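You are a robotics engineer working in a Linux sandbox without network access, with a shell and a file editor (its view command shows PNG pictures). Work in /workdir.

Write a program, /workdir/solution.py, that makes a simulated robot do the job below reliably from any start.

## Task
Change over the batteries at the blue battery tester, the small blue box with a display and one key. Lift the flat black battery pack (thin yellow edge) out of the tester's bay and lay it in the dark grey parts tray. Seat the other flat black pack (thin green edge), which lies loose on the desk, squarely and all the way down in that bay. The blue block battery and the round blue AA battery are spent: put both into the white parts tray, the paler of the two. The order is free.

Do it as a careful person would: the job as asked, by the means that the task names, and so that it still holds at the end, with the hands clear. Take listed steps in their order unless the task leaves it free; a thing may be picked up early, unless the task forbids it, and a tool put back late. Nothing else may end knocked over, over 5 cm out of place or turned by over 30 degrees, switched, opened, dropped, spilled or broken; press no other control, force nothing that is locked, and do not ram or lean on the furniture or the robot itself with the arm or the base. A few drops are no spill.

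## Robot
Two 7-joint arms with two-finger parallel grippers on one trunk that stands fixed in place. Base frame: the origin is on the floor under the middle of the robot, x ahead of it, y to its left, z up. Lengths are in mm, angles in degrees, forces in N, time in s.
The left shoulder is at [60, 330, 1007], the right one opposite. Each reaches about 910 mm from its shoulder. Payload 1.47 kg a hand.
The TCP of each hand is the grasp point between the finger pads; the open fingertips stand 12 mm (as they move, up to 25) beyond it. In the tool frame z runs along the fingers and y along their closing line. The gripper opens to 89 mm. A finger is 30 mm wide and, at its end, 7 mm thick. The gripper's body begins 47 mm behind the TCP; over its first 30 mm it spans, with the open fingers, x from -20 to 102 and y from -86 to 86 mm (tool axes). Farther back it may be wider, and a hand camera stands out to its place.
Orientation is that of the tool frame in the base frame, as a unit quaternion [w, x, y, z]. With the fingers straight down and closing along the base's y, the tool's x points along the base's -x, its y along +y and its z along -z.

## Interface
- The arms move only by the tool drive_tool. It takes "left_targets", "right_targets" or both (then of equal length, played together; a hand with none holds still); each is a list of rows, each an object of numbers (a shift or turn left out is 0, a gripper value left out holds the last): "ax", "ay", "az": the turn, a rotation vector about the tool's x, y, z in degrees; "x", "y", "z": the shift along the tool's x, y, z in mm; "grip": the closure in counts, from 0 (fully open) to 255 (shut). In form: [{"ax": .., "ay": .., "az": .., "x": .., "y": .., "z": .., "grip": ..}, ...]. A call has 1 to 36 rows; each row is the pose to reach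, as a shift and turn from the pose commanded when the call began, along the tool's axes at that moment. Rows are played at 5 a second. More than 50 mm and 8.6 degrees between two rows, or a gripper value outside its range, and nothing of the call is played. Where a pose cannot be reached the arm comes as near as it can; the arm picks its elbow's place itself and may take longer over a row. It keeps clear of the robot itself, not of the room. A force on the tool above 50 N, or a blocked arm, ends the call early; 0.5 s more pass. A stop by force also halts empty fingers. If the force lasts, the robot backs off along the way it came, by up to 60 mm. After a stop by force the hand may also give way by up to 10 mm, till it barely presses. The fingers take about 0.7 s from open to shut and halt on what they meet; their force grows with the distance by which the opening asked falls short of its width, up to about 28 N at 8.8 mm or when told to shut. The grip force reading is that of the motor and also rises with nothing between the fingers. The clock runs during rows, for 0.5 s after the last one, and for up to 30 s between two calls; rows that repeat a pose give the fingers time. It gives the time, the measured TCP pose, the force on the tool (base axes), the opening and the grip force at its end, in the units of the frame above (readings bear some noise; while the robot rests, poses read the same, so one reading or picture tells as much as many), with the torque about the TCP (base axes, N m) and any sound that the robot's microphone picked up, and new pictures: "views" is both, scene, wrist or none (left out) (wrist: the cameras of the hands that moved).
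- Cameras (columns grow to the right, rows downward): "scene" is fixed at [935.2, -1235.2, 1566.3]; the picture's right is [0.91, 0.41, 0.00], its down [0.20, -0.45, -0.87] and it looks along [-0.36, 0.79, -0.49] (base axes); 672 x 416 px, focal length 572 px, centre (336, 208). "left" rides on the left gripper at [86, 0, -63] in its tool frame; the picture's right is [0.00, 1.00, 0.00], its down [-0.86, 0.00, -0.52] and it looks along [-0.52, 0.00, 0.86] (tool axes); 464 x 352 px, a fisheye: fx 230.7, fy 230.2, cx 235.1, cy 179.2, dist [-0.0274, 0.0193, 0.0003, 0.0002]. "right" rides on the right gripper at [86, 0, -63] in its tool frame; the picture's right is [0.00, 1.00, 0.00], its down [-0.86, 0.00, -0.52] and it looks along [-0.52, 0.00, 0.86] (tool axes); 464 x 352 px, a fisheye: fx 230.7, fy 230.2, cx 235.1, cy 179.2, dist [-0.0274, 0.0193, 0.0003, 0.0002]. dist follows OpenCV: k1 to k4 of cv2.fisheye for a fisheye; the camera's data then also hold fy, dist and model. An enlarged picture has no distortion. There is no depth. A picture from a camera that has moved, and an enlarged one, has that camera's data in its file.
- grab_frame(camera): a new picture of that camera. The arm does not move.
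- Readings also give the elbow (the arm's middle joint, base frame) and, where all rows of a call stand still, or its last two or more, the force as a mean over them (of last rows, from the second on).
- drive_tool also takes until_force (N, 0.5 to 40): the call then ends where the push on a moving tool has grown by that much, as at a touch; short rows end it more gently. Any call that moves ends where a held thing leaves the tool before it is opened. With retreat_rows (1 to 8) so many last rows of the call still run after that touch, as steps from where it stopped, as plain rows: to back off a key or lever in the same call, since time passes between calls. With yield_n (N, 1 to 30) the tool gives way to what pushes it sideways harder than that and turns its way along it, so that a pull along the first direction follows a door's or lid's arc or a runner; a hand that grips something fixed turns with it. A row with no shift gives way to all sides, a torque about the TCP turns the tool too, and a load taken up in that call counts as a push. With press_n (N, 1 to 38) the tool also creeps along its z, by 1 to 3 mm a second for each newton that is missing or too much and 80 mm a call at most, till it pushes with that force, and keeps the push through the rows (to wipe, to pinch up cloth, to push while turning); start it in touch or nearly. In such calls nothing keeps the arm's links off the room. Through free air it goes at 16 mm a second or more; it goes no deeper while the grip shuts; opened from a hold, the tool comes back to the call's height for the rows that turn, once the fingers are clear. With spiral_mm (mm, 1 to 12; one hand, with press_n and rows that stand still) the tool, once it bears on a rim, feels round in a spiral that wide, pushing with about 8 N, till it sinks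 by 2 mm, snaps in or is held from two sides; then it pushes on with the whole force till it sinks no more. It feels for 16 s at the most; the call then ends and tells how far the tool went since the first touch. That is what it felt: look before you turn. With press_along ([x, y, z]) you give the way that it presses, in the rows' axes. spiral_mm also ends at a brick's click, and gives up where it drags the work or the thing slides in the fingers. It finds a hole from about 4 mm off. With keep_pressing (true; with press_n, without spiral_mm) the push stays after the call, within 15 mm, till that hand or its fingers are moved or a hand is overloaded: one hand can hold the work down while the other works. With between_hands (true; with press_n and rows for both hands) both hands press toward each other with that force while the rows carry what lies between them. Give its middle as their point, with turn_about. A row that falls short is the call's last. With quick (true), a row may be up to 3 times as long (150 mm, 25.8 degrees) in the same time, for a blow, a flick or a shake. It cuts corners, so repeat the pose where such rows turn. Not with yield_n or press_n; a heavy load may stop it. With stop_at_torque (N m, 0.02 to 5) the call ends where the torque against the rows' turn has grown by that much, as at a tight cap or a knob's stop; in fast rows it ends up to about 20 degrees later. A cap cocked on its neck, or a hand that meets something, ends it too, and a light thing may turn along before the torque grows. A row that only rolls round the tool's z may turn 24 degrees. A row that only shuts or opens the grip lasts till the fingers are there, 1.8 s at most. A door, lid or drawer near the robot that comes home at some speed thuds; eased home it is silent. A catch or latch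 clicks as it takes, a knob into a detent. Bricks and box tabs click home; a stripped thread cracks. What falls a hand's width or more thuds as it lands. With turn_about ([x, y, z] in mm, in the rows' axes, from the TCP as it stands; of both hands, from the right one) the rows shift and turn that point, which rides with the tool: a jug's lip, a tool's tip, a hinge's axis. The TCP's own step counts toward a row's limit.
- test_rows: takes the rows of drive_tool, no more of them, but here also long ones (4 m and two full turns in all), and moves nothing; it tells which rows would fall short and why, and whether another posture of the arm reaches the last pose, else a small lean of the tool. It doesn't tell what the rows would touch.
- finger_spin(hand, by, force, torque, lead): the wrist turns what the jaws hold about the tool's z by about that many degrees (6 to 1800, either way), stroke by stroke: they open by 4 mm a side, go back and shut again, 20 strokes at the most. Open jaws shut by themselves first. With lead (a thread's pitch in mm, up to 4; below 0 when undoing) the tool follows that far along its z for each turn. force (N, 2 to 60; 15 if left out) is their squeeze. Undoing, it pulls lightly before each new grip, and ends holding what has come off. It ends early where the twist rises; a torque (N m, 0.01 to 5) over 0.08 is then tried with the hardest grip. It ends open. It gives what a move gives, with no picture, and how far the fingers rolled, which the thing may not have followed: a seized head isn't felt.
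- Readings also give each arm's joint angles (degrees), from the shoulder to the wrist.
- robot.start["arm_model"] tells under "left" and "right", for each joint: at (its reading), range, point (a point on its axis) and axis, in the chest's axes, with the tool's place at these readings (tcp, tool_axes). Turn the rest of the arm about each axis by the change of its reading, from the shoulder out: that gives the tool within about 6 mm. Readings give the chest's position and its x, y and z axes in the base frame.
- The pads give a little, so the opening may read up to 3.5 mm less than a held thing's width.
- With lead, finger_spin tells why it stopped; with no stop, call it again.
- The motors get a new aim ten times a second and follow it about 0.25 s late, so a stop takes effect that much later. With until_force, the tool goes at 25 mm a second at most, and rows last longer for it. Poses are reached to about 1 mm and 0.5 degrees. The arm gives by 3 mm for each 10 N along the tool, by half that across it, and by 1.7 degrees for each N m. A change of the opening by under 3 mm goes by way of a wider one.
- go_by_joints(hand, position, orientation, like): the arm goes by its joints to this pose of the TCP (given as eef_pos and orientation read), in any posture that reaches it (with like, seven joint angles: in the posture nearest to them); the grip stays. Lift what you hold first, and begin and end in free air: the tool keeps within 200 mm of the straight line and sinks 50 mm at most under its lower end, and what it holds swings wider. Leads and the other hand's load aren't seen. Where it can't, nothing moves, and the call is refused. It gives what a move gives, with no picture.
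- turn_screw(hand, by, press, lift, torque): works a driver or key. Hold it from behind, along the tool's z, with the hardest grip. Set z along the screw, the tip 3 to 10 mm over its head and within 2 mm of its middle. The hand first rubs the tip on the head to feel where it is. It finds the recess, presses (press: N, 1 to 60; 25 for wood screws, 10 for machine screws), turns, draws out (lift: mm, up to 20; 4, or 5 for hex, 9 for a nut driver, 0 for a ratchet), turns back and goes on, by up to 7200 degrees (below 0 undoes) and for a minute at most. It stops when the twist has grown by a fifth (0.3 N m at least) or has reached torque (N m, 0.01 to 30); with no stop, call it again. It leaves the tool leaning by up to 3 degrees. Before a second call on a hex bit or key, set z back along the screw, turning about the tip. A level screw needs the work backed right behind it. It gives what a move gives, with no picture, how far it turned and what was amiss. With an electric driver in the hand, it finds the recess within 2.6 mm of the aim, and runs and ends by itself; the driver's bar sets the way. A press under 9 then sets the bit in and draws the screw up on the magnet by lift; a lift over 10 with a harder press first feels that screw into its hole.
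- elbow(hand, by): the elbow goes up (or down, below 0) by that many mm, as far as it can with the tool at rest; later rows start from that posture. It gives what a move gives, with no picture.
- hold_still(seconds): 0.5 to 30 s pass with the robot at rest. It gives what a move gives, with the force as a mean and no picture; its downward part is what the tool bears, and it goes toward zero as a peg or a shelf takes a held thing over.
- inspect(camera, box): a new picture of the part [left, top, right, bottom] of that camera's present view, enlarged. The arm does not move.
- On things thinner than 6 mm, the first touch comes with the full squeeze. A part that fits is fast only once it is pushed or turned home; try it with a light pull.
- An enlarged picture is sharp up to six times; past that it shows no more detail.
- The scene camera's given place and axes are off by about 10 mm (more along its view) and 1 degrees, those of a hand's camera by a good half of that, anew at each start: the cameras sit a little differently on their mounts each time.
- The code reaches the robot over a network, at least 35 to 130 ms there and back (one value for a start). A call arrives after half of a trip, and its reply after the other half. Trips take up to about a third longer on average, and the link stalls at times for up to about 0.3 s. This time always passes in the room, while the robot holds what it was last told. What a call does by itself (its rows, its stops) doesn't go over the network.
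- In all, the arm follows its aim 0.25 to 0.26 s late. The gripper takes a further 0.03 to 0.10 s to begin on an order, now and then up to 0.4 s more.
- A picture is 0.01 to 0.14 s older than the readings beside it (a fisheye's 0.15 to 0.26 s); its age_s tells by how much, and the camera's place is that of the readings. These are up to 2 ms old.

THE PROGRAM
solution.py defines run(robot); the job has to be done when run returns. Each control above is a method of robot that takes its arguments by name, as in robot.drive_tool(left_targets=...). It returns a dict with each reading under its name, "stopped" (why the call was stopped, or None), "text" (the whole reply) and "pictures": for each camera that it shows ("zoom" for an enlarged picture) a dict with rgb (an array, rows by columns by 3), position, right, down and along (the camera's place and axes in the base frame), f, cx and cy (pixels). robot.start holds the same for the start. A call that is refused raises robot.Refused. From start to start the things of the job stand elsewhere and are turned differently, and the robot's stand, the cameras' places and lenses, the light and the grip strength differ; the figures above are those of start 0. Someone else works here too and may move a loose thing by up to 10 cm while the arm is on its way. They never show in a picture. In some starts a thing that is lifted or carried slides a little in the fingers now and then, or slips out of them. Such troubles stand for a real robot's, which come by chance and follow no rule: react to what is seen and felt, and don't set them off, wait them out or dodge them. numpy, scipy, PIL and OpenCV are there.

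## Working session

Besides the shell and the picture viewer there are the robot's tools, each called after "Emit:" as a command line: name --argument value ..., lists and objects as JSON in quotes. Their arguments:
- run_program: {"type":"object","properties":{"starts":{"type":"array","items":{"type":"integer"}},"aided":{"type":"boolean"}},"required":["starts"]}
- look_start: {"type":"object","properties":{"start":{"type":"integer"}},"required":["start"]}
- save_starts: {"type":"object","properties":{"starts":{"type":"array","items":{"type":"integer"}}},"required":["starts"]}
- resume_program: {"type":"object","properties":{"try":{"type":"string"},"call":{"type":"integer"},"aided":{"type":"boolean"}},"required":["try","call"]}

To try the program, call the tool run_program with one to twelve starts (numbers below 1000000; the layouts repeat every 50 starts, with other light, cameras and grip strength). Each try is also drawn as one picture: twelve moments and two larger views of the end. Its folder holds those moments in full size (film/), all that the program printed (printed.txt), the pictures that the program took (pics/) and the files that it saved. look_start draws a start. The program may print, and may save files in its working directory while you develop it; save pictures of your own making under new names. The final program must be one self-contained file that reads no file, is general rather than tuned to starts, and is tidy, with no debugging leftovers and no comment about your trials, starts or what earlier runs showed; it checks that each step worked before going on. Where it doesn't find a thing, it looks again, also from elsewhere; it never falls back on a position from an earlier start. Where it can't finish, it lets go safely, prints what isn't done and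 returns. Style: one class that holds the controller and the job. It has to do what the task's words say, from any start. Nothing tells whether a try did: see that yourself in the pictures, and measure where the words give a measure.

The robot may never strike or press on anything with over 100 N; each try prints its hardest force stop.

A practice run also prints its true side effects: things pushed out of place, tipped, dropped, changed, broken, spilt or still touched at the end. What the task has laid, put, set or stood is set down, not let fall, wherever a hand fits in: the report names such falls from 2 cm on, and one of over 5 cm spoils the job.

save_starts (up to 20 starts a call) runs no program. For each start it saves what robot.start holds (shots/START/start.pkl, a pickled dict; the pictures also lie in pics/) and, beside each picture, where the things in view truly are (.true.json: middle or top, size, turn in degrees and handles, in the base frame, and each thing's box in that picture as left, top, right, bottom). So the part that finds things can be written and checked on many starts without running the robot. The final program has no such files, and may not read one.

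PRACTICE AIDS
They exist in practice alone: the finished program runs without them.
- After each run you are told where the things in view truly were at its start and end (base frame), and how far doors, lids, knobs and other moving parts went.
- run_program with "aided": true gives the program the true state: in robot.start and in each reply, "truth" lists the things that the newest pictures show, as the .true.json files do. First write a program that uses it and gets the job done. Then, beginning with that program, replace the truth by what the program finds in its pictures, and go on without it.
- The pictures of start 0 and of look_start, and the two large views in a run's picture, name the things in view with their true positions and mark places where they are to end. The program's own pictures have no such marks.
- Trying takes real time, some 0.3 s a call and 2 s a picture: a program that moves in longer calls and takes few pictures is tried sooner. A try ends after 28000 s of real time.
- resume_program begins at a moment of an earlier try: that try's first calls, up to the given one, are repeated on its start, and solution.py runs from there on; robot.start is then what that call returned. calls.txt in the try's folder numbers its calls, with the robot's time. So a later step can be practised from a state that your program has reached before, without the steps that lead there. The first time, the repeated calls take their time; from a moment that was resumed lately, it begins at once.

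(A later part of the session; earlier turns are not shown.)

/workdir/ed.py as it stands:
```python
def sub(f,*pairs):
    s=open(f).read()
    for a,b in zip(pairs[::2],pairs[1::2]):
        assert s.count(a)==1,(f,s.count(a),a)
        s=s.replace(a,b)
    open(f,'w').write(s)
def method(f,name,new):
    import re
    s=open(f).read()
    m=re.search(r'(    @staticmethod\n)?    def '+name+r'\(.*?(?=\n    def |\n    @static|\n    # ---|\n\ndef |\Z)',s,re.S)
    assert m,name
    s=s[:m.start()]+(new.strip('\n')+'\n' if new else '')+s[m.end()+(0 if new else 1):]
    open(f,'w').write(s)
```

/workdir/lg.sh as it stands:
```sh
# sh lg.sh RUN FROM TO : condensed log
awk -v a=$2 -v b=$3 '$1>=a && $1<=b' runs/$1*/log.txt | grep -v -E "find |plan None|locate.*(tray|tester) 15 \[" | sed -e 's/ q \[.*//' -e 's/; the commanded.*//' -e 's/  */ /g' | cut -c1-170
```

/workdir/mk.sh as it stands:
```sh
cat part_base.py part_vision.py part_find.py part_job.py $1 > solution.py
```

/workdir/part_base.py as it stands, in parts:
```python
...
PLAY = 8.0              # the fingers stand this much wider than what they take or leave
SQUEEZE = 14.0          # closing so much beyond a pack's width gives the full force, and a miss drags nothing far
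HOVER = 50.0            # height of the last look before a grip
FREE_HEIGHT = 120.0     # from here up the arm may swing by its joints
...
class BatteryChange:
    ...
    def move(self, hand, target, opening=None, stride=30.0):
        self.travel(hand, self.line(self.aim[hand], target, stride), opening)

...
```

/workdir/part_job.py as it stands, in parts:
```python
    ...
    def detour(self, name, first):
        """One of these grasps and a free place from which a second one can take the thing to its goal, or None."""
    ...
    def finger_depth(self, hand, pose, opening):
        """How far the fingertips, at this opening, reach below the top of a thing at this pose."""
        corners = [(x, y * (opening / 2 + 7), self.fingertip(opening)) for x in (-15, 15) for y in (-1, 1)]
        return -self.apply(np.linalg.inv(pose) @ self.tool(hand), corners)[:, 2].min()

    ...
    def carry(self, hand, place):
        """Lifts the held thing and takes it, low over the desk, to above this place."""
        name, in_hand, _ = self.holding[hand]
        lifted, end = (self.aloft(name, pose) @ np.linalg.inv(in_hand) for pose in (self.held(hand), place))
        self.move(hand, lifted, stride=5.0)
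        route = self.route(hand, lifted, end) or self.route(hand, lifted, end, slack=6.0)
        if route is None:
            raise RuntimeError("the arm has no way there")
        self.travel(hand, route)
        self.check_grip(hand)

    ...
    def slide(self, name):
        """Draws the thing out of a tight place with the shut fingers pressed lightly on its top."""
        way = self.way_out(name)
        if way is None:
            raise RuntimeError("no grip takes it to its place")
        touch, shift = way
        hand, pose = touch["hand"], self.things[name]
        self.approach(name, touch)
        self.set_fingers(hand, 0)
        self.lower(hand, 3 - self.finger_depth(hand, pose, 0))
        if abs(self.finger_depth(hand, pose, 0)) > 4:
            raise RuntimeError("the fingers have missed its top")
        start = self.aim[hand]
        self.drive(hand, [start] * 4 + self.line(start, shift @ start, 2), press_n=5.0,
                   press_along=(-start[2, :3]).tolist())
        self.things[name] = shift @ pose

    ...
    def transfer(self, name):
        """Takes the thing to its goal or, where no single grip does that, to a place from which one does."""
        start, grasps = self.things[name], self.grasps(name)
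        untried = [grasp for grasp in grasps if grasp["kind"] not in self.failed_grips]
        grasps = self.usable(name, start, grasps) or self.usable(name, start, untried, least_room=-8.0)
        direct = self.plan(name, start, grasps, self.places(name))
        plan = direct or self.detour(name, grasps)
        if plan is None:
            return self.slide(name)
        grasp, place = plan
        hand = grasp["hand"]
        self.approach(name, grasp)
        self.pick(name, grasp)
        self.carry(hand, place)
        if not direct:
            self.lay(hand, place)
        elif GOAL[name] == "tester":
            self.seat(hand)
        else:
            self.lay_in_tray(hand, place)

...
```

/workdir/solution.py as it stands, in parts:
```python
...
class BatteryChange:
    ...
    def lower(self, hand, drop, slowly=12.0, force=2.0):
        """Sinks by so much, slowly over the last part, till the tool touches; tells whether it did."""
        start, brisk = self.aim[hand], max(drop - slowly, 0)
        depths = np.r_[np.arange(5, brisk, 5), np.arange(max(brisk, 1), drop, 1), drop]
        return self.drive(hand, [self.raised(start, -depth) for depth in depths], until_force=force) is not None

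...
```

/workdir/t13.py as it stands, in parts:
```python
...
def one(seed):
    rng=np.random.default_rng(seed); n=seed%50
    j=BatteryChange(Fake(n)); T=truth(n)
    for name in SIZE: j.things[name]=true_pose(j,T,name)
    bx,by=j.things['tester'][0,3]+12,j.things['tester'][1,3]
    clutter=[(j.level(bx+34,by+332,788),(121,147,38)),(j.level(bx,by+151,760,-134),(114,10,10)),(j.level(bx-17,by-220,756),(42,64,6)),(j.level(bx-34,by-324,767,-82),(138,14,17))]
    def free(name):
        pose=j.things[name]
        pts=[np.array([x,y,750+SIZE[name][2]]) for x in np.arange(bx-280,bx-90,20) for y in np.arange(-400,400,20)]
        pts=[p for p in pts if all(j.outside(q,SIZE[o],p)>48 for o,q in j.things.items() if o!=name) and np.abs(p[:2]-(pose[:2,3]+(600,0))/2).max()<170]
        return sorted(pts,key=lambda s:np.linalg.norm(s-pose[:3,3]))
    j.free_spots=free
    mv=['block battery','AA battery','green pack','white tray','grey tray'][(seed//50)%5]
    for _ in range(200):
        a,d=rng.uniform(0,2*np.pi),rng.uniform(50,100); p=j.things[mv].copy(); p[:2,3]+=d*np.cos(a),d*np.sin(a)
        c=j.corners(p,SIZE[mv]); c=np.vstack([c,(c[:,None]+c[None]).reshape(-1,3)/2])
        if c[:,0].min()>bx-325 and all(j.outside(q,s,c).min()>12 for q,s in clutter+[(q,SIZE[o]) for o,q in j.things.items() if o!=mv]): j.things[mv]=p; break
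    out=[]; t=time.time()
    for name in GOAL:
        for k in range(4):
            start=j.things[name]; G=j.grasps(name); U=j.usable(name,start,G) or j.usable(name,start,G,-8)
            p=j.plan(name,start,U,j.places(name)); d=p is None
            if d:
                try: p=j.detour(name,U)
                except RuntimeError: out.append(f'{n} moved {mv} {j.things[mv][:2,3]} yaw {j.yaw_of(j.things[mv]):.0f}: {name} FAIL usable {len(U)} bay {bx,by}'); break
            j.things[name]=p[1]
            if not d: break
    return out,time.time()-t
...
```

```bash
cd /workdir && for r in 224 246 238; do echo == $r; grep -E "fingers (39|0|21)" runs/031_start$r/log.txt | sed -e 's/  */ /g'; done; sh lg.sh 031_start238 196 216; sh lg.sh 031_start224 288 352
```

```text
== 224
 78 100.2 fingers 0 0.3 force 20.0
100 132.4 fingers 0 26.4 force 27.4
126 162.3 fingers 0 0.0 force 23.2
146 192.2 fingers 0 14.5 force 27.2
180 239.0 fingers 39.0 52.3 force 28.0
199 261.1 fingers 0 0.0 force 22.5
219 291.4 fingers 39.0 52.9 force 28.4
247 326.1 fingers 0 0.0 force 22.6
271 363.5 fingers 39.0 53.0 force 27.5
295 400.3 fingers 39.0 52.5 force 27.9
318 432.1 fingers 39.0 52.8 force 27.9
338 459.9 fingers 39.0 52.7 force 28.3
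== 246
 78 103.0 fingers 0 0.0 force 22.4
 98 131.8 fingers 0 26.3 force 27.7
128 165.7 fingers 0 0.0 force 22.7
150 200.5 fingers 0 14.5 force 28.1
184 245.2 fingers 39.0 52.5 force 27.6
203 267.4 fingers 0 0.1 force 19.2
224 298.8 fingers 39.0 53.0 force 27.8
252 331.0 fingers 0 0.0 force 23.0
277 371.1 fingers 39.0 53.4 force 28.0
302 411.6 fingers 39.0 53.1 force 27.8
315 429.6 fingers 0 0.0 force 22.2
== 238
 78 100.2 fingers 0 0.2 force 17.3
113 141.9 fingers 0 26.3 force 21.8
143 174.6 fingers 0 0.0 force 17.9
165 213.2 fingers 0 14.3 force 21.6
202 262.2 fingers 39.0 52.4 force 22.0
220 281.9 fingers 0 0.0 force 13.2
241 315.6 fingers 39.0 52.8 force 22.2
270 350.4 fingers 0 0.0 force 17.2
296 392.5 fingers 39.0 52.8 force 22.0
320 432.2 fingers 39.0 52.9 force 21.8
333 449.6 fingers 0 0.3 force 18.2
198 253.5 locate #61 r yellow pack 15 [831.5 -50.5 771.3] yaw -0.1 tilt 0.0 true [832.0, -50.0, 767.0] yaw -90.0 tilt 0 z [764.0, 771.0] 
198 253.5 pick yellow pack
200 259.5 lower 41.5 touched False F [0.2, 0.4, 1.0] z 793.6 
202 262.2 fingers 39.0 52.4 force 22.0
202 262.2 pick yellow pack w 52.4 top 771.3 depth 2.9 F [0.0, 0.3, 1.8]
204 265.2 -> transfer raised RuntimeError('it is not between the fingers')
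204 265.2 recover
205 266.9 fingers 46.8 46.8 force 0.0
211 272.3 locate #63 r grey tray 20 [ 664.5 -329.5 766.3] yaw 89.5 tilt 0.0 true [665.0, -329.0, 751.0] yaw 89.0 tilt None z None 
214 275.2 locate #64 r tester 60 [819.9 -51.7 768.2] yaw -0.0 tilt 0.0 true [820.0, -51.0, 759.0] yaw -90.0 tilt 0 z [750.0, 768.0] 
214 275.2 locate #64 r yellow pack 15 [ 812.2 -125. 756.9] yaw -9.7 tilt 0.0 true [813.0, -124.0, 753.0] yaw -100.0 tilt 0 z [750.0, 757.0] 
215 275.2 locate #65 r yellow pack 20 [ 812.2 -125.3 757.5] yaw -9.7 tilt 0.0 true [813.0, -124.0, 753.0] yaw -100.0 tilt 0 z [750.0, 757.0] 
215 275.2 is_home yellow pack False 
215 275.2 transfer yellow pack
215 275.2 detour yellow pack
215 275.2 detour None 
291 392.0 locate #86 r green pack 15 [600. -89.8 757.2] yaw 119.7 tilt 0.0 true [601.0, -88.0, 753.0] yaw 30.0 tilt 0 z [750.0, 757.0] 
291 392.0 pick green pack
293 397.6 lower 42.6 touched False F [0.7, -0.3, 0.1] z 777.2 
295 400.3 fingers 39.0 52.5 force 27.9
295 400.3 pick green pack w 52.5 top 757.2 depth 4.5 F [0.7, -0.1, -0.1]
297 404.1 STOP stopped in row 7 (right hand): the held thing left the tool
297 404.1 -> transfer raised RuntimeError('stopped in row 7 (right hand): the held thing left the tool
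297 404.1 recover
298 405.8 fingers 46.7 46.9 force 0.1
304 412.2 locate #88 r tester 20 [ 818.1 -101.9 768.1] yaw -0.1 tilt 0.0 true [820.0, -101.0, 759.0] yaw -90.0 tilt 0 z [750.0, 768.0] 
307 415.2 locate #89 r green pack 15 NO 
307 415.2 locate #89 r green pack 120 [602.6 -92.2 757.2] yaw 118.1 tilt 0.0 true [604.0, -91.0, 753.0] yaw 28.0 tilt 0 z [750.0, 757.0] 
310 418.3 locate #90 r green pack 20 [602.7 -92.4 757.4] yaw 118.0 tilt 0.0 true [604.0, -91.0, 753.0] yaw 28.0 tilt 0 z [750.0, 757.0] 
310 418.3 is_home green pack False 
310 418.3 transfer green pack
310 418.3 plan right turn 0 lean 27 -> [ 830.1 -101.9 771.1] yaw -0.1 tilt 0.0 
314 423.9 locate #91 r green pack 15 [602.9 -92.6 757.4] yaw 118.1 tilt 0.0 true [604.0, -91.0, 753.0] yaw 28.0 tilt 0 z [750.0, 757.0] 
314 423.9 pick green pack
316 429.4 lower 42.2 touched False F [1.6, -0.1, -0.5] z 778.2 
318 432.1 fingers 39.0 52.8 force 27.9
318 432.1 pick green pack w 52.8 top 757.4 depth 3.6 F [-0.1, 0.8, 0.2]
319 434.4 STOP stopped in row 7 (right hand): the held thing left the tool
319 434.4 -> transfer raised RuntimeError('stopped in row 7 (right hand): the held thing left the tool
319 434.4 recover
320 436.1 fingers 46.9 46.7 force 0.1
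326 442.9 locate #93 r tester 20 [ 818.1 -102. 768.2] yaw -0.1 tilt 0.0 true [820.0, -101.0, 759.0] yaw -90.0 tilt 0 z [750.0, 768.0] 
329 446.1 locate #94 r green pack 15 [607.8 -85.5 757.3] yaw 108.9 tilt 0.0 true [609.0, -84.0, 753.0] yaw 19.0 tilt 0 z [750.0, 757.0] 
330 446.1 locate #95 r green pack 20 [607.7 -85.8 757.2] yaw 108.9 tilt 0.0 true [609.0, -84.0, 753.0] yaw 19.0 tilt 0 z [750.0, 757.0] 
330 446.1 is_home green pack False 
330 446.1 transfer green pack
330 446.1 plan right turn 0 lean 27 -> [ 830.1 -102. 771.2] yaw -0.1 tilt 0.0 
334 451.9 locate #96 r green pack 15 [608.2 -85.7 757.2] yaw 108.9 tilt 0.0 true [609.0, -84.0, 753.0] yaw 19.0 tilt 0 z [750.0, 757.0] 
334 451.9 pick green pack
336 457.2 lower 41.8 touched False F [0.8, 0.6, 0.1] z 777.4 
338 459.9 fingers 39.0 52.7 force 28.3
338 459.9 pick green pack w 52.7 top 757.2 depth 4.1 F [0.3, -1.4, -0.1]
340 465.9 carry w 52.1
340 465.9 seat right
342 467.2 locate #97 r tester 30 [ 818.4 -101.9 768.7] yaw -0.0 tilt 0.0 true [820.0, -101.0, 759.0] yaw -90.0 tilt 0 z [750.0, 768.0] 
342 467.2 see_held_pack rel [-0.89, -1.18, 8.46] [-0.39, 2.74, -0.15] true [831.0, -102.0, 776.0] yaw -90.0 tilt 2 z [772.0, 781.0] 
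345 469.9 locate #98 r tester 30 [ 818.5 -101.9 768.6] yaw -0.1 tilt 0.0 true [820.0, -101.0, 759.0] yaw -90.0 tilt 0 z [750.0, 768.0] 
345 469.9 see_held_pack rel [-0.25, -0.45, 6.98] [0.06, 0.01, -0.14] true [832.0, -101.0, 775.0] yaw -90.0 tilt 0 z [771.0, 778.0] 
346 472.8 lower 8.5 touched True F [0.2, 0.0, 0.5] z 796.6 held [ 830.3 -103. 771.4] yaw -0.2 tilt 0.2 
348 474.1 locate #99 r tester 30 [818. -95.6 768.4] yaw 1.0 tilt 0.0 true [820.0, -95.0, 759.0] yaw -89.0 tilt 0 z [750.0, 768.0] 
348 474.1 see_held_pack rel [-0.42, -4.67, -4.39] [2.7, 9.73, -0.61] true [832.0, -94.0, 767.0] yaw -89.0 tilt 0 z [764.0, 771.0] 
350 477.4 -> seat raised RuntimeError('it is not between the fingers')
350 477.4 -> transfer raised RuntimeError('it is not between the fingers')
350 477.4 recover
351 479.2 fingers 46.7 46.9 force 0.0
```

```bash
cd /workdir && cat > e8.py <<'EOF'
from ed import sub, method
sub('part_job.py',
"""        self.lower(hand, 3 - self.finger_depth(hand, pose, 0))
        if abs(self.finger_depth(hand, pose, 0)) > 4:
""",
"""        if not self.lower(hand, 4 - self.finger_depth(hand, pose, 0)) or self.finger_depth(hand, pose, 0) < -4:
""",
'''        """Takes the thing to its goal or, where no single grip does that, to a place from which one does."""
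''',
'''        """Takes the thing to its goal or, where no single grip does that, to a place where it is easier to take."""
''')
EOF
python3 e8.py && sh mk.sh && awk 'length>120' solution.py; python3 -m pyflakes solution.py 2>&1 | head; sed -i 's/except RuntimeError: out.append/except ZeroDivisionError: out.append/' t13.py; python3 - <<'EOF'
s=open('/workdir/t13.py').read()
s=s.replace("""                try: p=j.detour(name,U)
                except ZeroDivisionError: out.append(""","""                p=j.detour(name,U)
                if p is None: out.append(""")
open('/workdir/t13.py','w').write(s)
EOF
timeout 500 python3 t13.py 250; cp solution.py final_032.py; wc -l solution.py
```

```text
python3.13: No module named pyflakes
250 max time 3.1714377403259277
1214 solution.py
```

Emit:
run_program --starts '[524,526,530,538,541,545,546,548,616,617]'

```text
start 524: the program ran to its end; ended at 375 s after 307 calls; force stops 0; side effects: none; picture: runs/032_start524/film.png
truly, at the start (base frame, mm): yellow-edged battery pack middle [832.0, -100.0, 767.0], turned -90.0 degrees; grey parts tray top [692.0, -385.0, 751.0], turned -137.0 degrees; green-edged battery pack middle [613.0, -112.0, 753.0], turned 4.0 degrees; battery tester bay top [832.0, -100.0, 764.0], turned -90.0 degrees; block battery middle [716.0, 200.0, 759.0], turned -90.0 degrees; white parts tray top [711.0, 350.0, 751.0], turned -10.0 degrees; aa battery middle [720.0, -12.0, 757.0], turned -54.0 degrees; parts tray middle [692.0, -385.0, 758.0], turned -137.0 degrees; parts tray middle [711.0, 350.0, 758.0], turned -10.0 degrees; test key middle [795.0, -124.0, 768.0], slid to -0.0 (shut 0.0, open 2.0); red circuit board middle [815.0, -320.0, 753.0], turned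 -90.0 degrees; thumb stick middle [826.0, 226.0, 781.0], turned to 0.0 degrees (shut 0.0, open 20.0); antistatic brush middle [798.0, -424.0, 758.0], turned -82.0 degrees
truly, at the end (base frame, mm): yellow-edged battery pack middle [694.0, -383.0, 755.0], turned -149.0 degrees; grey parts tray top [692.0, -385.0, 751.0], turned -137.0 degrees; green-edged battery pack middle [830.0, -100.0, 767.0], turned -90.0 degrees; battery tester bay top [831.0, -100.0, 764.0], turned -90.0 degrees; block battery middle [728.0, 345.0, 760.0], turned -10.0 degrees; white parts tray top [711.0, 350.0, 751.0], turned -10.0 degrees; aa battery middle [693.0, 353.0, 759.0], turned 80.0 degrees; parts tray middle [692.0, -385.0, 758.0], turned -137.0 degrees
truly, parts that move: test key slides from 0 (shut) to 2 (open) mm: -0 at the start, -0 to -0 on the way, -0 at the end; thumb stick turns from 0 (shut) to 20 (open) degrees: 0 at the start, 0 to 0 on the way, 0 at the end; tweezer leg turns from 0 (shut) to 4 (open) degrees: -0 at the start, -0 to -0 on the way, -0 at the end; swivel cap turns from 0 (shut) to 360 (open) degrees: -0 at the start, -0 to -0 on the way, -0 at the end; top pedestal drawer slides from 0 (shut) to 455 (open) mm: 0 at the start, 0 to 0 on the way, 0 at the end; thumb stick turns from 0 (shut) to 20 (open) degrees: 0 at the start, 0 to 0 on the way, 0 at the end; ribbon loop turns from 0 (shut) to 50 (open) degrees: -0 at the start, -0 to -0 on the way, -0 at the end; flex contact pad turns from 0 (shut) to 50 (open) degrees: 2.1 at the start, 2.1 to 2.1 on the way, 2.1 at the end
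green pack: the fingers have missed it
green pack: stopped in row 6 (right hand): the held thing left the tool; the commanded pose is now the measured one
Done: all four batteries are seen in their places.

start 526: the program ran to its end; ended at 434 s after 342 calls; force stops 0; side effects: none; picture: runs/032_start526/film.png
truly, at the start (base frame, mm): yellow-edged battery pack middle [782.0, -100.0, 767.0], turned -90.0 degrees; grey parts tray top [568.0, -322.0, 751.0], turned 56.0 degrees; green-edged battery pack middle [534.0, -104.0, 753.0], turned 156.0 degrees; battery tester bay top [782.0, -100.0, 764.0], turned -90.0 degrees; block battery middle [666.0, 200.0, 759.0], turned -90.0 degrees; white parts tray top [545.0, 137.0, 751.0], turned 34.0 degrees; aa battery middle [661.0, 81.0, 757.0], turned -32.0 degrees; parts tray middle [568.0, -322.0, 758.0], turned 56.0 degrees; parts tray middle [545.0, 137.0, 758.0], turned 34.0 degrees; test key middle [745.0, -124.0, 768.0], slid to -0.0 (shut 0.0, open 2.0)
truly, at the end (base frame, mm): yellow-edged battery pack middle [568.0, -323.0, 755.0], turned -113.0 degrees; grey parts tray top [568.0, -322.0, 751.0], turned 56.0 degrees; green-edged battery pack middle [784.0, -102.0, 767.0], turned -90.0 degrees; battery tester bay top [783.0, -102.0, 764.0], turned -90.0 degrees; block battery middle [559.0, 149.0, 760.0], turned -146.0 degrees; white parts tray top [545.0, 137.0, 751.0], turned 34.0 degrees; aa battery middle [530.0, 125.0, 759.0], turned -56.0 degrees; parts tray middle [568.0, -322.0, 758.0], turned 56.0 degrees
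truly, parts that move: test key slides from 0 (shut) to 2 (open) mm: -0 at the start, -0 to -0 on the way, -0 at the end; tweezer leg turns from 0 (shut) to 4 (open) degrees: -0 at the start, -0 to -0 on the way, -0 at the end; swivel cap turns from 0 (shut) to 360 (open) degrees: -0 at the start, -0 to -0 on the way, -0 at the end; thumb stick turns from 0 (shut) to 20 (open) degrees: 0 at the start, 0 to 0 on the way, 0 at the end; flex contact pad turns from 0 (shut) to 50 (open) degrees: 2.1 at the start, 2.1 to 2.1 on the way, 2.1 at the end; thumb stick turns from 0 (shut) to 20 (open) degrees: 0 at the start, 0 to 0 on the way, 0 at the end; thumb stick turns from 0 (shut) to 20 (open) degrees: 0 at the start, 0 to 0 on the way, 0 at the end; ribbon cable turns from 0 (shut) to 50 (open) degrees: 0.1 at the start, 0.1 to 0.1 on the way, 0.1 at the end
yellow pack: stopped in row 11 (right hand): the held thing left the tool; the commanded pose is now the measured one
green pack: the fingers have missed it
green pack: stopped in row 14 (right hand): the held thing left the tool; the commanded pose is now the measured one
green pack: stopped in row 1 (right hand): the held thing left the tool; the commanded pose is now the measured one
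Done: all four batteries are seen in their places.

start 530: the program ran to its end; ended at 297 s after 233 calls; force stops 0; side effects: none; picture: runs/032_start530/film.png
truly, at the start (base frame, mm): yellow-edged battery pack middle [782.0, -150.0, 767.0], turned -90.0 degrees; grey parts tray top [547.0, -434.0, 751.0], turned 64.0 degrees; green-edged battery pack middle [671.0, -364.0, 753.0], turned 7.0 degrees; battery tester bay top [782.0, -150.0, 764.0], turned -90.0 degrees; block battery middle [666.0, 150.0, 759.0], turned -90.0 degrees; white parts tray top [564.0, 3.0, 751.0], turned -73.0 degrees; aa battery middle [664.0, -64.0, 757.0], turned -29.0 degrees; parts tray middle [564.0, 3.0, 758.0], turned -73.0 degrees; parts tray middle [547.0, -434.0, 758.0], turned 64.0 degrees; thumb stick middle [776.0, 176.0, 781.0], turned to 0.0 degrees (shut 0.0, open 20.0); pair of tweezers middle [782.0, 1.0, 755.0], turned -134.0 degrees; tweezer leg middle [778.0, -12.0, 755.0], turned to -0.0 degrees (shut 0.0, open 4.0); opened gamepad middle [816.0, 182.0, 764.0], turned -90.0 degrees
truly, at the end (base frame, mm): yellow-edged battery pack middle [547.0, -433.0, 755.0], turned 52.0 degrees; grey parts tray top [547.0, -434.0, 751.0], turned 64.0 degrees; green-edged battery pack middle [782.0, -150.0, 767.0], turned -91.0 degrees; battery tester bay top [782.0, -149.0, 764.0], turned -91.0 degrees; block battery middle [556.0, 21.0, 760.0], turned -74.0 degrees; white parts tray top [564.0, 3.0, 751.0], turned -73.0 degrees; aa battery middle [572.0, -23.0, 759.0], turned 17.0 degrees; parts tray middle [547.0, -434.0, 758.0], turned 64.0 degrees; antistatic brush middle [748.0, -474.0, 758.0], turned -82.0 degrees
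truly, parts that move: thumb stick turns from 0 (shut) to 20 (open) degrees: 0 at the start, 0 to 0 on the way, 0 at the end; tweezer leg turns from 0 (shut) to 4 (open) degrees: -0 at the start, -0 to -0 on the way, -0 at the end; test key slides from 0 (shut) to 2 (open) mm: -0 at the start, -0 to -0 on the way, -0 at the end; swivel cap turns from 0 (shut) to 360 (open) degrees: -0 at the start, -0 to -0 on the way, -0 at the end; thumb stick turns from 0 (shut) to 20 (open) degrees: 0 at the start, 0 to 0 on the way, 0 at the end; ribbon cable turns from 0 (shut) to 50 (open) degrees: 0.1 at the start, 0.1 to 0.1 on the way, 0.1 at the end; thumb stick turns from 0 (shut) to 20 (open) degrees: 0 at the start, 0 to 0 on the way, 0 at the end; flex contact pad turns from 0 (shut) to 50 (open) degrees: 2.1 at the start, 2.1 to 2.1 on the way, 2.1 at the end
Done: all four batteries are seen in their places.

start 538: the program ran to its end; ended at 398 s after 309 calls; force stops 0; side effects: none; picture: runs/032_start538/film.png
truly, at the start (base frame, mm): yellow-edged battery pack middle [832.0, -50.0, 767.0], turned -90.0 degrees; grey parts tray top [665.0, -329.0, 751.0], turned 89.0 degrees; green-edged battery pack middle [725.0, 37.0, 753.0], turned 112.0 degrees; battery tester bay top [832.0, -50.0, 764.0], turned -90.0 degrees; block battery middle [716.0, 250.0, 759.0], turned -90.0 degrees; white parts tray top [604.0, 410.0, 751.0], turned 39.0 degrees; aa battery middle [729.0, 126.0, 757.0], turned -132.0 degrees; parts tray middle [604.0, 410.0, 758.0], turned 39.0 degrees; thumb stick middle [826.0, 276.0, 781.0], turned to 0.0 degrees (shut 0.0, open 20.0); ribbon cable middle [854.0, 254.0, 773.0], turned to 0.1 degrees (shut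 0.0, open 50.0); opened gamepad middle [866.0, 282.0, 764.0], turned -90.0 degrees; pair of tweezers middle [832.0, 101.0, 755.0], turned -134.0 degrees; tweezer leg middle [828.0, 88.0, 755.0], turned to -0.0 degrees (shut 0.0, open 4.0); thumb stick middle [887.0, 308.0, 784.0], turned to 0.0 degrees (shut 0.0, open 20.0); flex contact pad middle [896.0, 221.0, 775.0], turned to 2.1 degrees (shut 0.0, open 50.0); swivel cap middle [879.0, 149.0, 758.0], turned to -0.0 degrees (shut 0.0, open 360.0)
truly, at the end (base frame, mm): yellow-edged battery pack middle [665.0, -330.0, 755.0], turned -91.0 degrees; grey parts tray top [665.0, -329.0, 751.0], turned 89.0 degrees; green-edged battery pack middle [831.0, -52.0, 767.0], turned -90.0 degrees; battery tester bay top [832.0, -52.0, 764.0], turned -90.0 degrees; block battery middle [618.0, 423.0, 760.0], turned -141.0 degrees; white parts tray top [604.0, 410.0, 751.0], turned 39.0 degrees; aa battery middle [584.0, 392.0, 759.0], turned 129.0 degrees; parts tray middle [604.0, 410.0, 758.0], turned 39.0 degrees; parts tray middle [665.0, -329.0, 758.0], turned 89.0 degrees
truly, parts that move: thumb stick turns from 0 (shut) to 20 (open) degrees: 0 at the start, 0 to 0 on the way, 0 at the end; ribbon cable turns from 0 (shut) to 50 (open) degrees: 0.1 at the start, 0.1 to 0.1 on the way, 0.1 at the end; tweezer leg turns from 0 (shut) to 4 (open) degrees: -0 at the start, -0 to -0 on the way, -0 at the end; thumb stick turns from 0 (shut) to 20 (open) degrees: 0 at the start, 0 to 0 on the way, 0 at the end; flex contact pad turns from 0 (shut) to 50 (open) degrees: 2.1 at the start, 2.1 to 2.1 on the way, 2.1 at the end; swivel cap turns from 0 (shut) to 360 (open) degrees: -0 at the start, -0 to -0 on the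 way, -0 at the end; test key slides from 0 (shut) to 2 (open) mm: -0 at the start, -0 to -0 on the way, -0 at the end; top pedestal drawer slides from 0 (shut) to 455 (open) mm: 0 at the start, 0 to 0 on the way, 0 at the end
yellow pack: stopped in row 7 (right hand): the held thing left the tool; the commanded pose is now the measured one
Done: all four batteries are seen in their places.

start 541: the program ran to its end; ended at 433 s after 327 calls; force stops 0; side effects: none; picture: runs/032_start541/film.png
truly, at the start (base frame, mm): yellow-edged battery pack middle [732.0, -150.0, 767.0], turned -90.0 degrees; grey parts tray top [548.0, -164.0, 751.0], turned -8.0 degrees; green-edged battery pack middle [450.0, -258.0, 753.0], turned 117.0 degrees; battery tester bay top [732.0, -150.0, 764.0], turned -90.0 degrees; block battery middle [616.0, 150.0, 759.0], turned -90.0 degrees; white parts tray top [458.0, 12.0, 751.0], turned -179.0 degrees; aa battery middle [635.0, -43.0, 757.0], turned -17.0 degrees; parts tray middle [458.0, 12.0, 758.0], turned -179.0 degrees; parts tray middle [548.0, -164.0, 758.0], turned -8.0 degrees; thumb stick middle [726.0, 176.0, 781.0], turned to 0.0 degrees (shut 0.0, open 20.0); pair of tweezers middle [732.0, 1.0, 755.0], turned -134.0 degrees; tweezer leg middle [728.0, -12.0, 755.0], turned to -0.0 degrees (shut 0.0, open 4.0); opened gamepad middle [766.0, 182.0, 764.0], turned -90.0 degrees; thumb stick middle [787.0, 208.0, 784.0], turned to 0.0 degrees (shut 0.0, open 20.0); test key middle [695.0, -174.0, 768.0], slid to -0.0 (shut 0.0, open 2.0); flex contact pad middle [796.0, 121.0, 775.0], turned to 2.1 degrees (shut 0.0, open 50.0)
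truly, at the end (base frame, mm): yellow-edged battery pack middle [548.0, -164.0, 755.0], turned -8.0 degrees; grey parts tray top [548.0, -164.0, 751.0], turned -8.0 degrees; green-edged battery pack middle [733.0, -151.0, 767.0], turned -90.0 degrees; battery tester bay top [732.0, -151.0, 764.0], turned -90.0 degrees; block battery middle [479.0, 14.0, 760.0], turned -179.0 degrees; white parts tray top [458.0, 12.0, 751.0], turned -179.0 degrees; aa battery middle [440.0, 12.0, 759.0], turned 91.0 degrees; antistatic brush middle [698.0, -474.0, 758.0], turned -82.0 degrees; cordless soldering iron middle [728.0, 617.0, 762.0], turned -90.0 degrees
truly, parts that move: thumb stick turns from 0 (shut) to 20 (open) degrees: 0 at the start, 0 to 0 on the way, 0 at the end; tweezer leg turns from 0 (shut) to 4 (open) degrees: -0 at the start, -0 to -0 on the way, -0 at the end; thumb stick turns from 0 (shut) to 20 (open) degrees: 0 at the start, 0 to 0 on the way, 0 at the end; test key slides from 0 (shut) to 2 (open) mm: -0 at the start, -0 to -0 on the way, -0 at the end; flex contact pad turns from 0 (shut) to 50 (open) degrees: 2.1 at the start, 2.1 to 2.1 on the way, 2.1 at the end; swivel cap turns from 0 (shut) to 360 (open) degrees: -0 at the start, -0 to -0 on the way, -0 at the end; ribbon cable turns from 0 (shut) to 50 (open) degrees: 0.1 at the start, 0.1 to 0.1 on the way, 0.1 at the end; ribbon loop turns from 0 (shut) to 50 (open) degrees: -0 at the start, -0 to -0 on the way, -0 at the end
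block battery: stopped in row 10 (left hand): the held thing left the tool; the commanded pose is now the measured one
green pack: stopped in row 7 (right hand): the held thing left the tool; the commanded pose is now the measured one
green pack: stopped in row 19 (right hand): the held thing left the tool; the commanded pose is now the measured one
Done: all four batteries are seen in their places.

start 545: the program ran to its end; ended at 424 s after 318 calls; force stops 0; side effects: none; picture: runs/032_start545/film.png
truly, at the start (base frame, mm): yellow-edged battery pack middle [782.0, -100.0, 767.0], turned -90.0 degrees; grey parts tray top [505.0, -384.0, 751.0], turned -35.0 degrees; green-edged battery pack middle [542.0, -190.0, 753.0], turned -101.0 degrees; battery tester bay top [782.0, -100.0, 764.0], turned -90.0 degrees; block battery middle [666.0, 200.0, 759.0], turned -90.0 degrees; white parts tray top [580.0, 332.0, 751.0], turned 29.0 degrees; aa battery middle [706.0, -32.0, 757.0], turned -178.0 degrees; parts tray middle [580.0, 332.0, 758.0], turned 29.0 degrees; parts tray middle [505.0, -384.0, 758.0], turned -35.0 degrees; test key middle [745.0, -124.0, 768.0], slid to -0.0 (shut 0.0, open 2.0); thumb stick middle [776.0, 226.0, 781.0], turned to 0.0 degrees (shut 0.0, open 20.0)
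truly, at the end (base frame, mm): yellow-edged battery pack middle [505.0, -382.0, 755.0], turned -50.0 degrees; grey parts tray top [505.0, -384.0, 751.0], turned -35.0 degrees; green-edged battery pack middle [782.0, -100.0, 767.0], turned -90.0 degrees; battery tester bay top [782.0, -100.0, 764.0], turned -90.0 degrees; block battery middle [595.0, 341.0, 760.0], turned -151.0 degrees; white parts tray top [580.0, 332.0, 751.0], turned 29.0 degrees; aa battery middle [561.0, 321.0, 759.0], turned -62.0 degrees; parts tray middle [505.0, -384.0, 758.0], turned -35.0 degrees; parts tray middle [580.0, 332.0, 758.0], turned 29.0 degrees
truly, parts that move: test key slides from 0 (shut) to 2 (open) mm: -0 at the start, -0 to -0 on the way, -0 at the end; thumb stick turns from 0 (shut) to 20 (open) degrees: 0 at the start, 0 to 0 on the way, 0 at the end; tweezer leg turns from 0 (shut) to 4 (open) degrees: -0 at the start, -0 to -0 on the way, -0 at the end; swivel cap turns from 0 (shut) to 360 (open) degrees: -0 at the start, -0 to -0 on the way, -0 at the end; flex contact pad turns from 0 (shut) to 50 (open) degrees: 2.1 at the start, 2.1 to 2.1 on the way, 2.1 at the end; heat key slides from 0 (shut) to 2 (open) mm: -0 at the start, -0 to -0 on the way, -0 at the end; ribbon cable turns from 0 (shut) to 50 (open) degrees: 0.1 at the start, 0.1 to 0.1 on the way, 0.1 at the end; ribbon loop turns from 0 (shut) to 50 (open) degrees: -0 at the start, -0 to -0 on the way, -0 at the end
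yellow pack: stopped in row 16 (right hand): the held thing left the tool; the commanded pose is now the measured one
green pack: stopped in row 8 (right hand): the held thing left the tool; the commanded pose is now the measured one
Done: all four batteries are seen in their places.

start 546: the program ran to its end; ended at 390 s after 298 calls; force stops 0; side effects: none; picture: runs/032_start546/film.png
truly, at the start (base frame, mm): yellow-edged battery pack middle [832.0, -50.0, 767.0], turned -90.0 degrees; grey parts tray top [679.0, -400.0, 751.0], turned -134.0 degrees; green-edged battery pack middle [664.0, -240.0, 753.0], turned -62.0 degrees; battery tester bay top [832.0, -50.0, 764.0], turned -90.0 degrees; block battery middle [716.0, 250.0, 759.0], turned -90.0 degrees; white parts tray top [646.0, 361.0, 751.0], turned -47.0 degrees; aa battery middle [749.0, 139.0, 757.0], turned 86.0 degrees; parts tray middle [646.0, 361.0, 758.0], turned -47.0 degrees; parts tray middle [679.0, -400.0, 758.0], turned -134.0 degrees; test key middle [795.0, -74.0, 768.0], slid to -0.0 (shut 0.0, open 2.0); red circuit board middle [815.0, -270.0, 753.0], turned -90.0 degrees
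truly, at the end (base frame, mm): yellow-edged battery pack middle [679.0, -400.0, 755.0], turned -122.0 degrees; grey parts tray top [679.0, -400.0, 751.0], turned -134.0 degrees; green-edged battery pack middle [832.0, -50.0, 767.0], turned -90.0 degrees; battery tester bay top [832.0, -50.0, 764.0], turned -90.0 degrees; block battery middle [658.0, 347.0, 760.0], turned -47.0 degrees; white parts tray top [646.0, 361.0, 751.0], turned -47.0 degrees; aa battery middle [627.0, 381.0, 759.0], turned -137.0 degrees; parts tray middle [646.0, 361.0, 758.0], turned -47.0 degrees; parts tray middle [679.0, -400.0, 758.0], turned -134.0 degrees
truly, parts that move: test key slides from 0 (shut) to 2 (open) mm: -0 at the start, -0 to -0 on the way, -0 at the end; tweezer leg turns from 0 (shut) to 4 (open) degrees: -0 at the start, -0 to -0 on the way, -0 at the end; swivel cap turns from 0 (shut) to 360 (open) degrees: -0 at the start, -0 to -0 on the way, -0 at the end; heat key slides from 0 (shut) to 2 (open) mm: -0 at the start, -0 to -0 on the way, -0 at the end; top pedestal drawer slides from 0 (shut) to 455 (open) mm: 0 at the start, 0 to 0 on the way, 0 at the end; thumb stick turns from 0 (shut) to 20 (open) degrees: 0 at the start, 0 to 0 on the way, 0 at the end; flex contact pad turns from 0 (shut) to 50 (open) degrees: 2.1 at the start, 2.1 to 2.1 on the way, 2.1 at the end; thumb stick turns from 0 (shut) to 20 (open) degrees: 0 at the start, 0 to 0 on the way, 0 at the end
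block battery: the block battery is not seen where it was
yellow pack: stopped in row 9 (right hand): the held thing left the tool; the commanded pose is now the measured one
Done: all four batteries are seen in their places.

start 548: the program ran to its end; ended at 371 s after 282 calls; force stops 0; side effects: none; picture: runs/032_start548/film.png
truly, at the start (base frame, mm): yellow-edged battery pack middle [832.0, -150.0, 767.0], turned -90.0 degrees; grey parts tray top [639.0, -90.0, 751.0], turned -79.0 degrees; green-edged battery pack middle [554.0, -364.0, 753.0], turned -138.0 degrees; battery tester bay top [832.0, -150.0, 764.0], turned -90.0 degrees; block battery middle [716.0, 150.0, 759.0], turned -90.0 degrees; white parts tray top [569.0, 39.0, 751.0], turned -162.0 degrees; aa battery middle [732.0, -84.0, 757.0], turned 133.0 degrees; parts tray middle [569.0, 39.0, 758.0], turned -162.0 degrees; parts tray middle [639.0, -90.0, 758.0], turned -79.0 degrees
truly, at the end (base frame, mm): yellow-edged battery pack middle [642.0, -87.0, 755.0], turned -66.0 degrees; grey parts tray top [639.0, -90.0, 751.0], turned -79.0 degrees; green-edged battery pack middle [831.0, -149.0, 767.0], turned -90.0 degrees; battery tester bay top [832.0, -149.0, 764.0], turned -90.0 degrees; block battery middle [586.0, 47.0, 760.0], turned -162.0 degrees; white parts tray top [569.0, 39.0, 751.0], turned -162.0 degrees; aa battery middle [542.0, 31.0, 759.0], turned -72.0 degrees
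truly, parts that move: test key slides from 0 (shut) to 2 (open) mm: -0 at the start, -0 to -0 on the way, -0 at the end; tweezer leg turns from 0 (shut) to 4 (open) degrees: -0 at the start, -0 to -0 on the way, -0 at the end; swivel cap turns from 0 (shut) to 360 (open) degrees: -0 at the start, -0 to -0 on the way, -0 at the end; thumb stick turns from 0 (shut) to 20 (open) degrees: 0 at the start, 0 to 0 on the way, 0 at the end; thumb stick turns from 0 (shut) to 20 (open) degrees: 0 at the start, 0 to 0 on the way, 0 at the end; ribbon loop turns from 0 (shut) to 50 (open) degrees: -0 at the start, -0 to -0 on the way, -0 at the end; thumb stick turns from 0 (shut) to 20 (open) degrees: 0 at the start, 0 to 0 on the way, 0 at the end; flex contact pad turns from 0 (shut) to 50 (open) degrees: 2.1 at the start, 2.1 to 2.1 on the way, 2.1 at the end
Done: all four batteries are seen in their places.

start 616: the program ran to its end; ended at 322 s after 254 calls; force stops 0; side effects: none; picture: runs/032_start616/film.png
truly, at the start (base frame, mm): yellow-edged battery pack middle [782.0, -100.0, 767.0], turned -90.0 degrees; grey parts tray top [595.0, -261.0, 751.0], turned -130.0 degrees; green-edged battery pack middle [666.0, -69.0, 753.0], turned -148.0 degrees; battery tester bay top [782.0, -100.0, 764.0], turned -90.0 degrees; block battery middle [666.0, 200.0, 759.0], turned -90.0 degrees; white parts tray top [511.0, 46.0, 751.0], turned 140.0 degrees; aa battery middle [654.0, 68.0, 757.0], turned -162.0 degrees; parts tray middle [511.0, 46.0, 758.0], turned 140.0 degrees; parts tray middle [595.0, -261.0, 758.0], turned -130.0 degrees; test key middle [745.0, -124.0, 768.0], slid to -0.0 (shut 0.0, open 2.0); thumb stick middle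 [776.0, 226.0, 781.0], turned to 0.0 degrees (shut 0.0, open 20.0); battery tester middle [770.0, -100.0, 759.0], turned -90.0 degrees
truly, at the end (base frame, mm): yellow-edged battery pack middle [595.0, -262.0, 755.0], turned 51.0 degrees; grey parts tray top [595.0, -261.0, 751.0], turned -130.0 degrees; green-edged battery pack middle [782.0, -100.0, 767.0], turned -90.0 degrees; battery tester bay top [782.0, -100.0, 764.0], turned -90.0 degrees; block battery middle [524.0, 32.0, 760.0], turned -41.0 degrees; white parts tray top [511.0, 46.0, 751.0], turned 140.0 degrees; aa battery middle [498.0, 59.0, 759.0], turned -130.0 degrees; parts tray middle [595.0, -261.0, 758.0], turned -130.0 degrees
truly, parts that move: test key slides from 0 (shut) to 2 (open) mm: -0 at the start, -0 to -0 on the way, -0 at the end; thumb stick turns from 0 (shut) to 20 (open) degrees: 0 at the start, 0 to 0 on the way, 0 at the end; tweezer leg turns from 0 (shut) to 4 (open) degrees: -0 at the start, -0 to -0 on the way, -0 at the end; swivel cap turns from 0 (shut) to 360 (open) degrees: -0 at the start, -0 to -0 on the way, -0 at the end; thumb stick turns from 0 (shut) to 20 (open) degrees: 0 at the start, 0 to 0 on the way, 0 at the end; flex contact pad turns from 0 (shut) to 50 (open) degrees: 2.1 at the start, 2.1 to 2.1 on the way, 2.1 at the end; thumb stick turns from 0 (shut) to 20 (open) degrees: 0 at the start, 0 to 0 on the way, 0 at the end; ribbon cable turns from 0 (shut) to 50 (open) degrees: 0.1 at the start, 0.1 to 0.1 on the way, 0.1 at the end
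green pack: stopped in row 10 (right hand): the held thing left the tool; the commanded pose is now the measured one
Done: all four batteries are seen in their places.

start 617: the program ran to its end; ended at 388 s after 304 calls; force stops 0; side effects: none; picture: runs/032_start617/film.png
truly, at the start (base frame, mm): yellow-edged battery pack middle [732.0, -150.0, 767.0], turned -90.0 degrees; grey parts tray top [524.0, -163.0, 751.0], turned -9.0 degrees; green-edged battery pack middle [433.0, 17.0, 753.0], turned 117.0 degrees; battery tester bay top [732.0, -150.0, 764.0], turned -90.0 degrees; block battery middle [616.0, 150.0, 759.0], turned -90.0 degrees; white parts tray top [563.0, 315.0, 751.0], turned 32.0 degrees; aa battery middle [628.0, -39.0, 757.0], turned 69.0 degrees; parts tray middle [524.0, -163.0, 758.0], turned -9.0 degrees; test key middle [695.0, -174.0, 768.0], slid to -0.0 (shut 0.0, open 2.0); battery tester middle [720.0, -150.0, 759.0], turned -90.0 degrees; parts tray middle [563.0, 315.0, 758.0], turned 32.0 degrees; red circuit board middle [715.0, -370.0, 753.0], turned -90.0 degrees
truly, at the end (base frame, mm): yellow-edged battery pack middle [524.0, -162.0, 755.0], turned -9.0 degrees; grey parts tray top [524.0, -163.0, 751.0], turned -9.0 degrees; green-edged battery pack middle [732.0, -149.0, 767.0], turned -90.0 degrees; battery tester bay top [732.0, -148.0, 764.0], turned -90.0 degrees; block battery middle [577.0, 326.0, 760.0], turned -148.0 degrees; white parts tray top [563.0, 315.0, 751.0], turned 32.0 degrees; aa battery middle [538.0, 300.0, 759.0], turned 122.0 degrees; parts tray middle [563.0, 315.0, 758.0], turned 32.0 degrees; antistatic brush middle [698.0, -474.0, 758.0], turned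 -82.0 degrees; cordless soldering iron middle [728.0, 617.0, 762.0], turned -90.0 degrees
truly, parts that move: test key slides from 0 (shut) to 2 (open) mm: -0 at the start, -0 to -0 on the way, -0 at the end; tweezer leg turns from 0 (shut) to 4 (open) degrees: -0 at the start, -0 to -0 on the way, -0 at the end; swivel cap turns from 0 (shut) to 360 (open) degrees: -0 at the start, -0 to -0 on the way, -0 at the end; flex contact pad turns from 0 (shut) to 50 (open) degrees: 2.1 at the start, 2.1 to 2.1 on the way, 2.1 at the end; thumb stick turns from 0 (shut) to 20 (open) degrees: 0 at the start, 0 to 0 on the way, 0 at the end; ribbon cable turns from 0 (shut) to 50 (open) degrees: 0.1 at the start, 0.1 to 0.1 on the way, 0.1 at the end; ribbon loop turns from 0 (shut) to 50 (open) degrees: -0 at the start, -0 to -0 on the way, -0 at the end; thumb stick turns from 0 (shut) to 20 (open) degrees: 0 at the start, 0 to 0 on the way, 0 at the end
Done: all four batteries are seen in their places.
```

```bash
cd /workdir && python3 - <<'EOF'
import glob,re,collections
S=collections.OrderedDict()
for d in sorted(glob.glob('runs/0[123][0-9]_*')):
    try: t=open(d+'/printed.txt').read()
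    except: continue
    L=[l for l in t.splitlines() if 'left the tool' in l or 'not between' in l]
    p=sum('pack' in l.split(':')[0] for l in L); o=len(L)-p
    S.setdefault(d.split('/')[1][:3],[]).append(f"{d.split('start')[1]}:{p}/{o}")
for k,v in S.items(): print(k,' '.join(v))
EOF
head -c 1500 runs/032_start538/calls.txt; echo; grep -n -i "left the tool" -B3 -A1 runs/032_start538/calls.txt | cut -c1-300
```

```text
010 51:0/0
011 51:0/0
012 51:0/0 88:0/0 91:0/0 96:3/1
013 105:2/1 115:0/0 138:0/0 141:0/0 148:0/0 153:0/0 158:2/0 167:0/0
014 201:0/0 207:0/0 212:0/1 224:2/0
015 207:0/0
016 201:0/0 207:0/0 212:2/1 224:1/0
017 212:3/1 224:3/0 230:1/0 245:1/0
018 212:0/0 238:0/1 245:3/0 246:0/0
019 253:0/0 259:1/0 276:1/0
020 300:0/0 302:0/0 304:0/0 306:0/0 310:0/0 311:0/0 313:0/3 314:1/1 316:0/0 318:0/0 319:1/0
021 420:0/0 421:0/0 422:1/0 423:0/0 425:0/0 427:1/0 428:0/0 429:1/0 431:0/0 432:0/0 433:1/2
022 421:0/0 425:1/0
023 434:0/0 435:0/0 436:0/1 437:0/0 439:0/0 440:0/0 442:0/0 443:0/0 444:0/0 447:0/0 449:0/0
024 500:1/0 501:0/0 502:1/0 503:1/0 504:0/0 505:1/0 506:0/0 507:0/0 508:0/0 509:0/0
025 509:0/0
026 141:0/0 207:0/0 224:0/0 509:0/0
027 510:0/0 511:0/0 512:0/0 513:0/0 514:0/0 515:4/0 516:0/0 517:3/0 518:0/0 519:3/1
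028 515:0/0 516:0/0 518:2/0
029 509:0/0 516:0/0 517:1/2
030 141:0/0 207:0/0 224:1/0
031 224:3/0 238:1/0 246:0/0
032 524:1/0 526:3/0 530:0/0 538:1/0 541:2/1 545:2/0 546:1/0 548:0/0 616:1/0 617:0/0
1 3.7 s go_by_joints
2 7.1 s go_by_joints
3 8.4 s hold_still
4 8.4 s inspect
5 9.5 s go_by_joints
6 10.8 s hold_still
7 10.8 s inspect
8 13.8 s go_by_joints
9 15.0 s hold_still
10 15.1 s inspect
11 18.5 s go_by_joints
12 19.7 s hold_still
13 19.8 s inspect
14 23.5 s go_by_joints
15 24.7 s hold_still
16 24.8 s inspect
17 27.8 s go_by_joints
18 29.1 s hold_still
19 29.2 s inspect
20 30.4 s go_by_joints
21 31.7 s hold_still
22 31.8 s inspect
23 34.3 s go_by_joints
24 35.5 s hold_still
25 35.6 s inspect
26 38.2 s go_by_joints
27 40.6 s go_by_joints
28 41.9 s hold_still
29 42.0 s inspect
30 43.0 s go_by_joints
31 44.3 s hold_still
32 44.3 s inspect
33 48.1 s go_by_joints
34 49.4 s hold_still
35 49.5 s inspect
36 52.4 s go_by_joints
37 53.7 s hold_still
38 53.7 s inspect
39 56.3 s go_by_joints
40 57.6 s hold_still
41 57.6 s inspect
42 60.6 s go_by_joints
43 61.9 s hold_still
44 62.0 s inspect
45 63.1 s go_by_joints
46 64.4 s hold_still
47 64.5 s inspect
48 67.0 s go_by_joints
49 68.3 s hold_still
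50 68.3 s inspect
51 70.3 s go_by_joints
52 71.6 s hold_still
53 71.7 s inspect
54 74.3 s go_by_joints
55 75.6 s hold_still
56 75.7 s inspect
57 78.8 s go_by_joints
58 80.1 s go_by_joints
59 81.4 s hold_still
60 81.5 s inspect
61 84.0 s go_by_joints
62 85.3 s hold_still
63 85.4 s inspect
64 85.5 s inspect
65 87.7 s go_by_joints
66 89.1 s go_by_joints
67 90.4 s hold_still
68 90.4 s inspect
69 90.5 s inspect
70 91.8 s go_by_joints
71 93.0 s hold_still
72 93.1 s inspect
73 93.2 s inspect
74 9
```

```bash
cd /workdir && cat > e9.py <<'EOF'
from ed import sub, method
sub('part_job.py',
"""        self.move(hand, lifted, stride=5.0)
""",
"""        self.move(hand, lifted, opening=0, stride=5.0)
""",
'''        """Lifts the held thing and takes it, low over the desk, to above this place."""
''',
'''        """Lifts the held thing with the hardest grip and takes it, low over the desk, to above this place."""
''')
sub('part_base.py',
"""SQUEEZE = 14.0          # closing so much beyond a pack's width gives the full force, and a miss drags nothing far
""",
"""SQUEEZE = 14.0          # the fingers first close only so much beyond a pack's width, lest a miss drag the tester
""")
EOF
python3 e9.py && sh mk.sh && awk 'length>120' solution.py; cp solution.py final_033.py
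```

```text
(no output)
```

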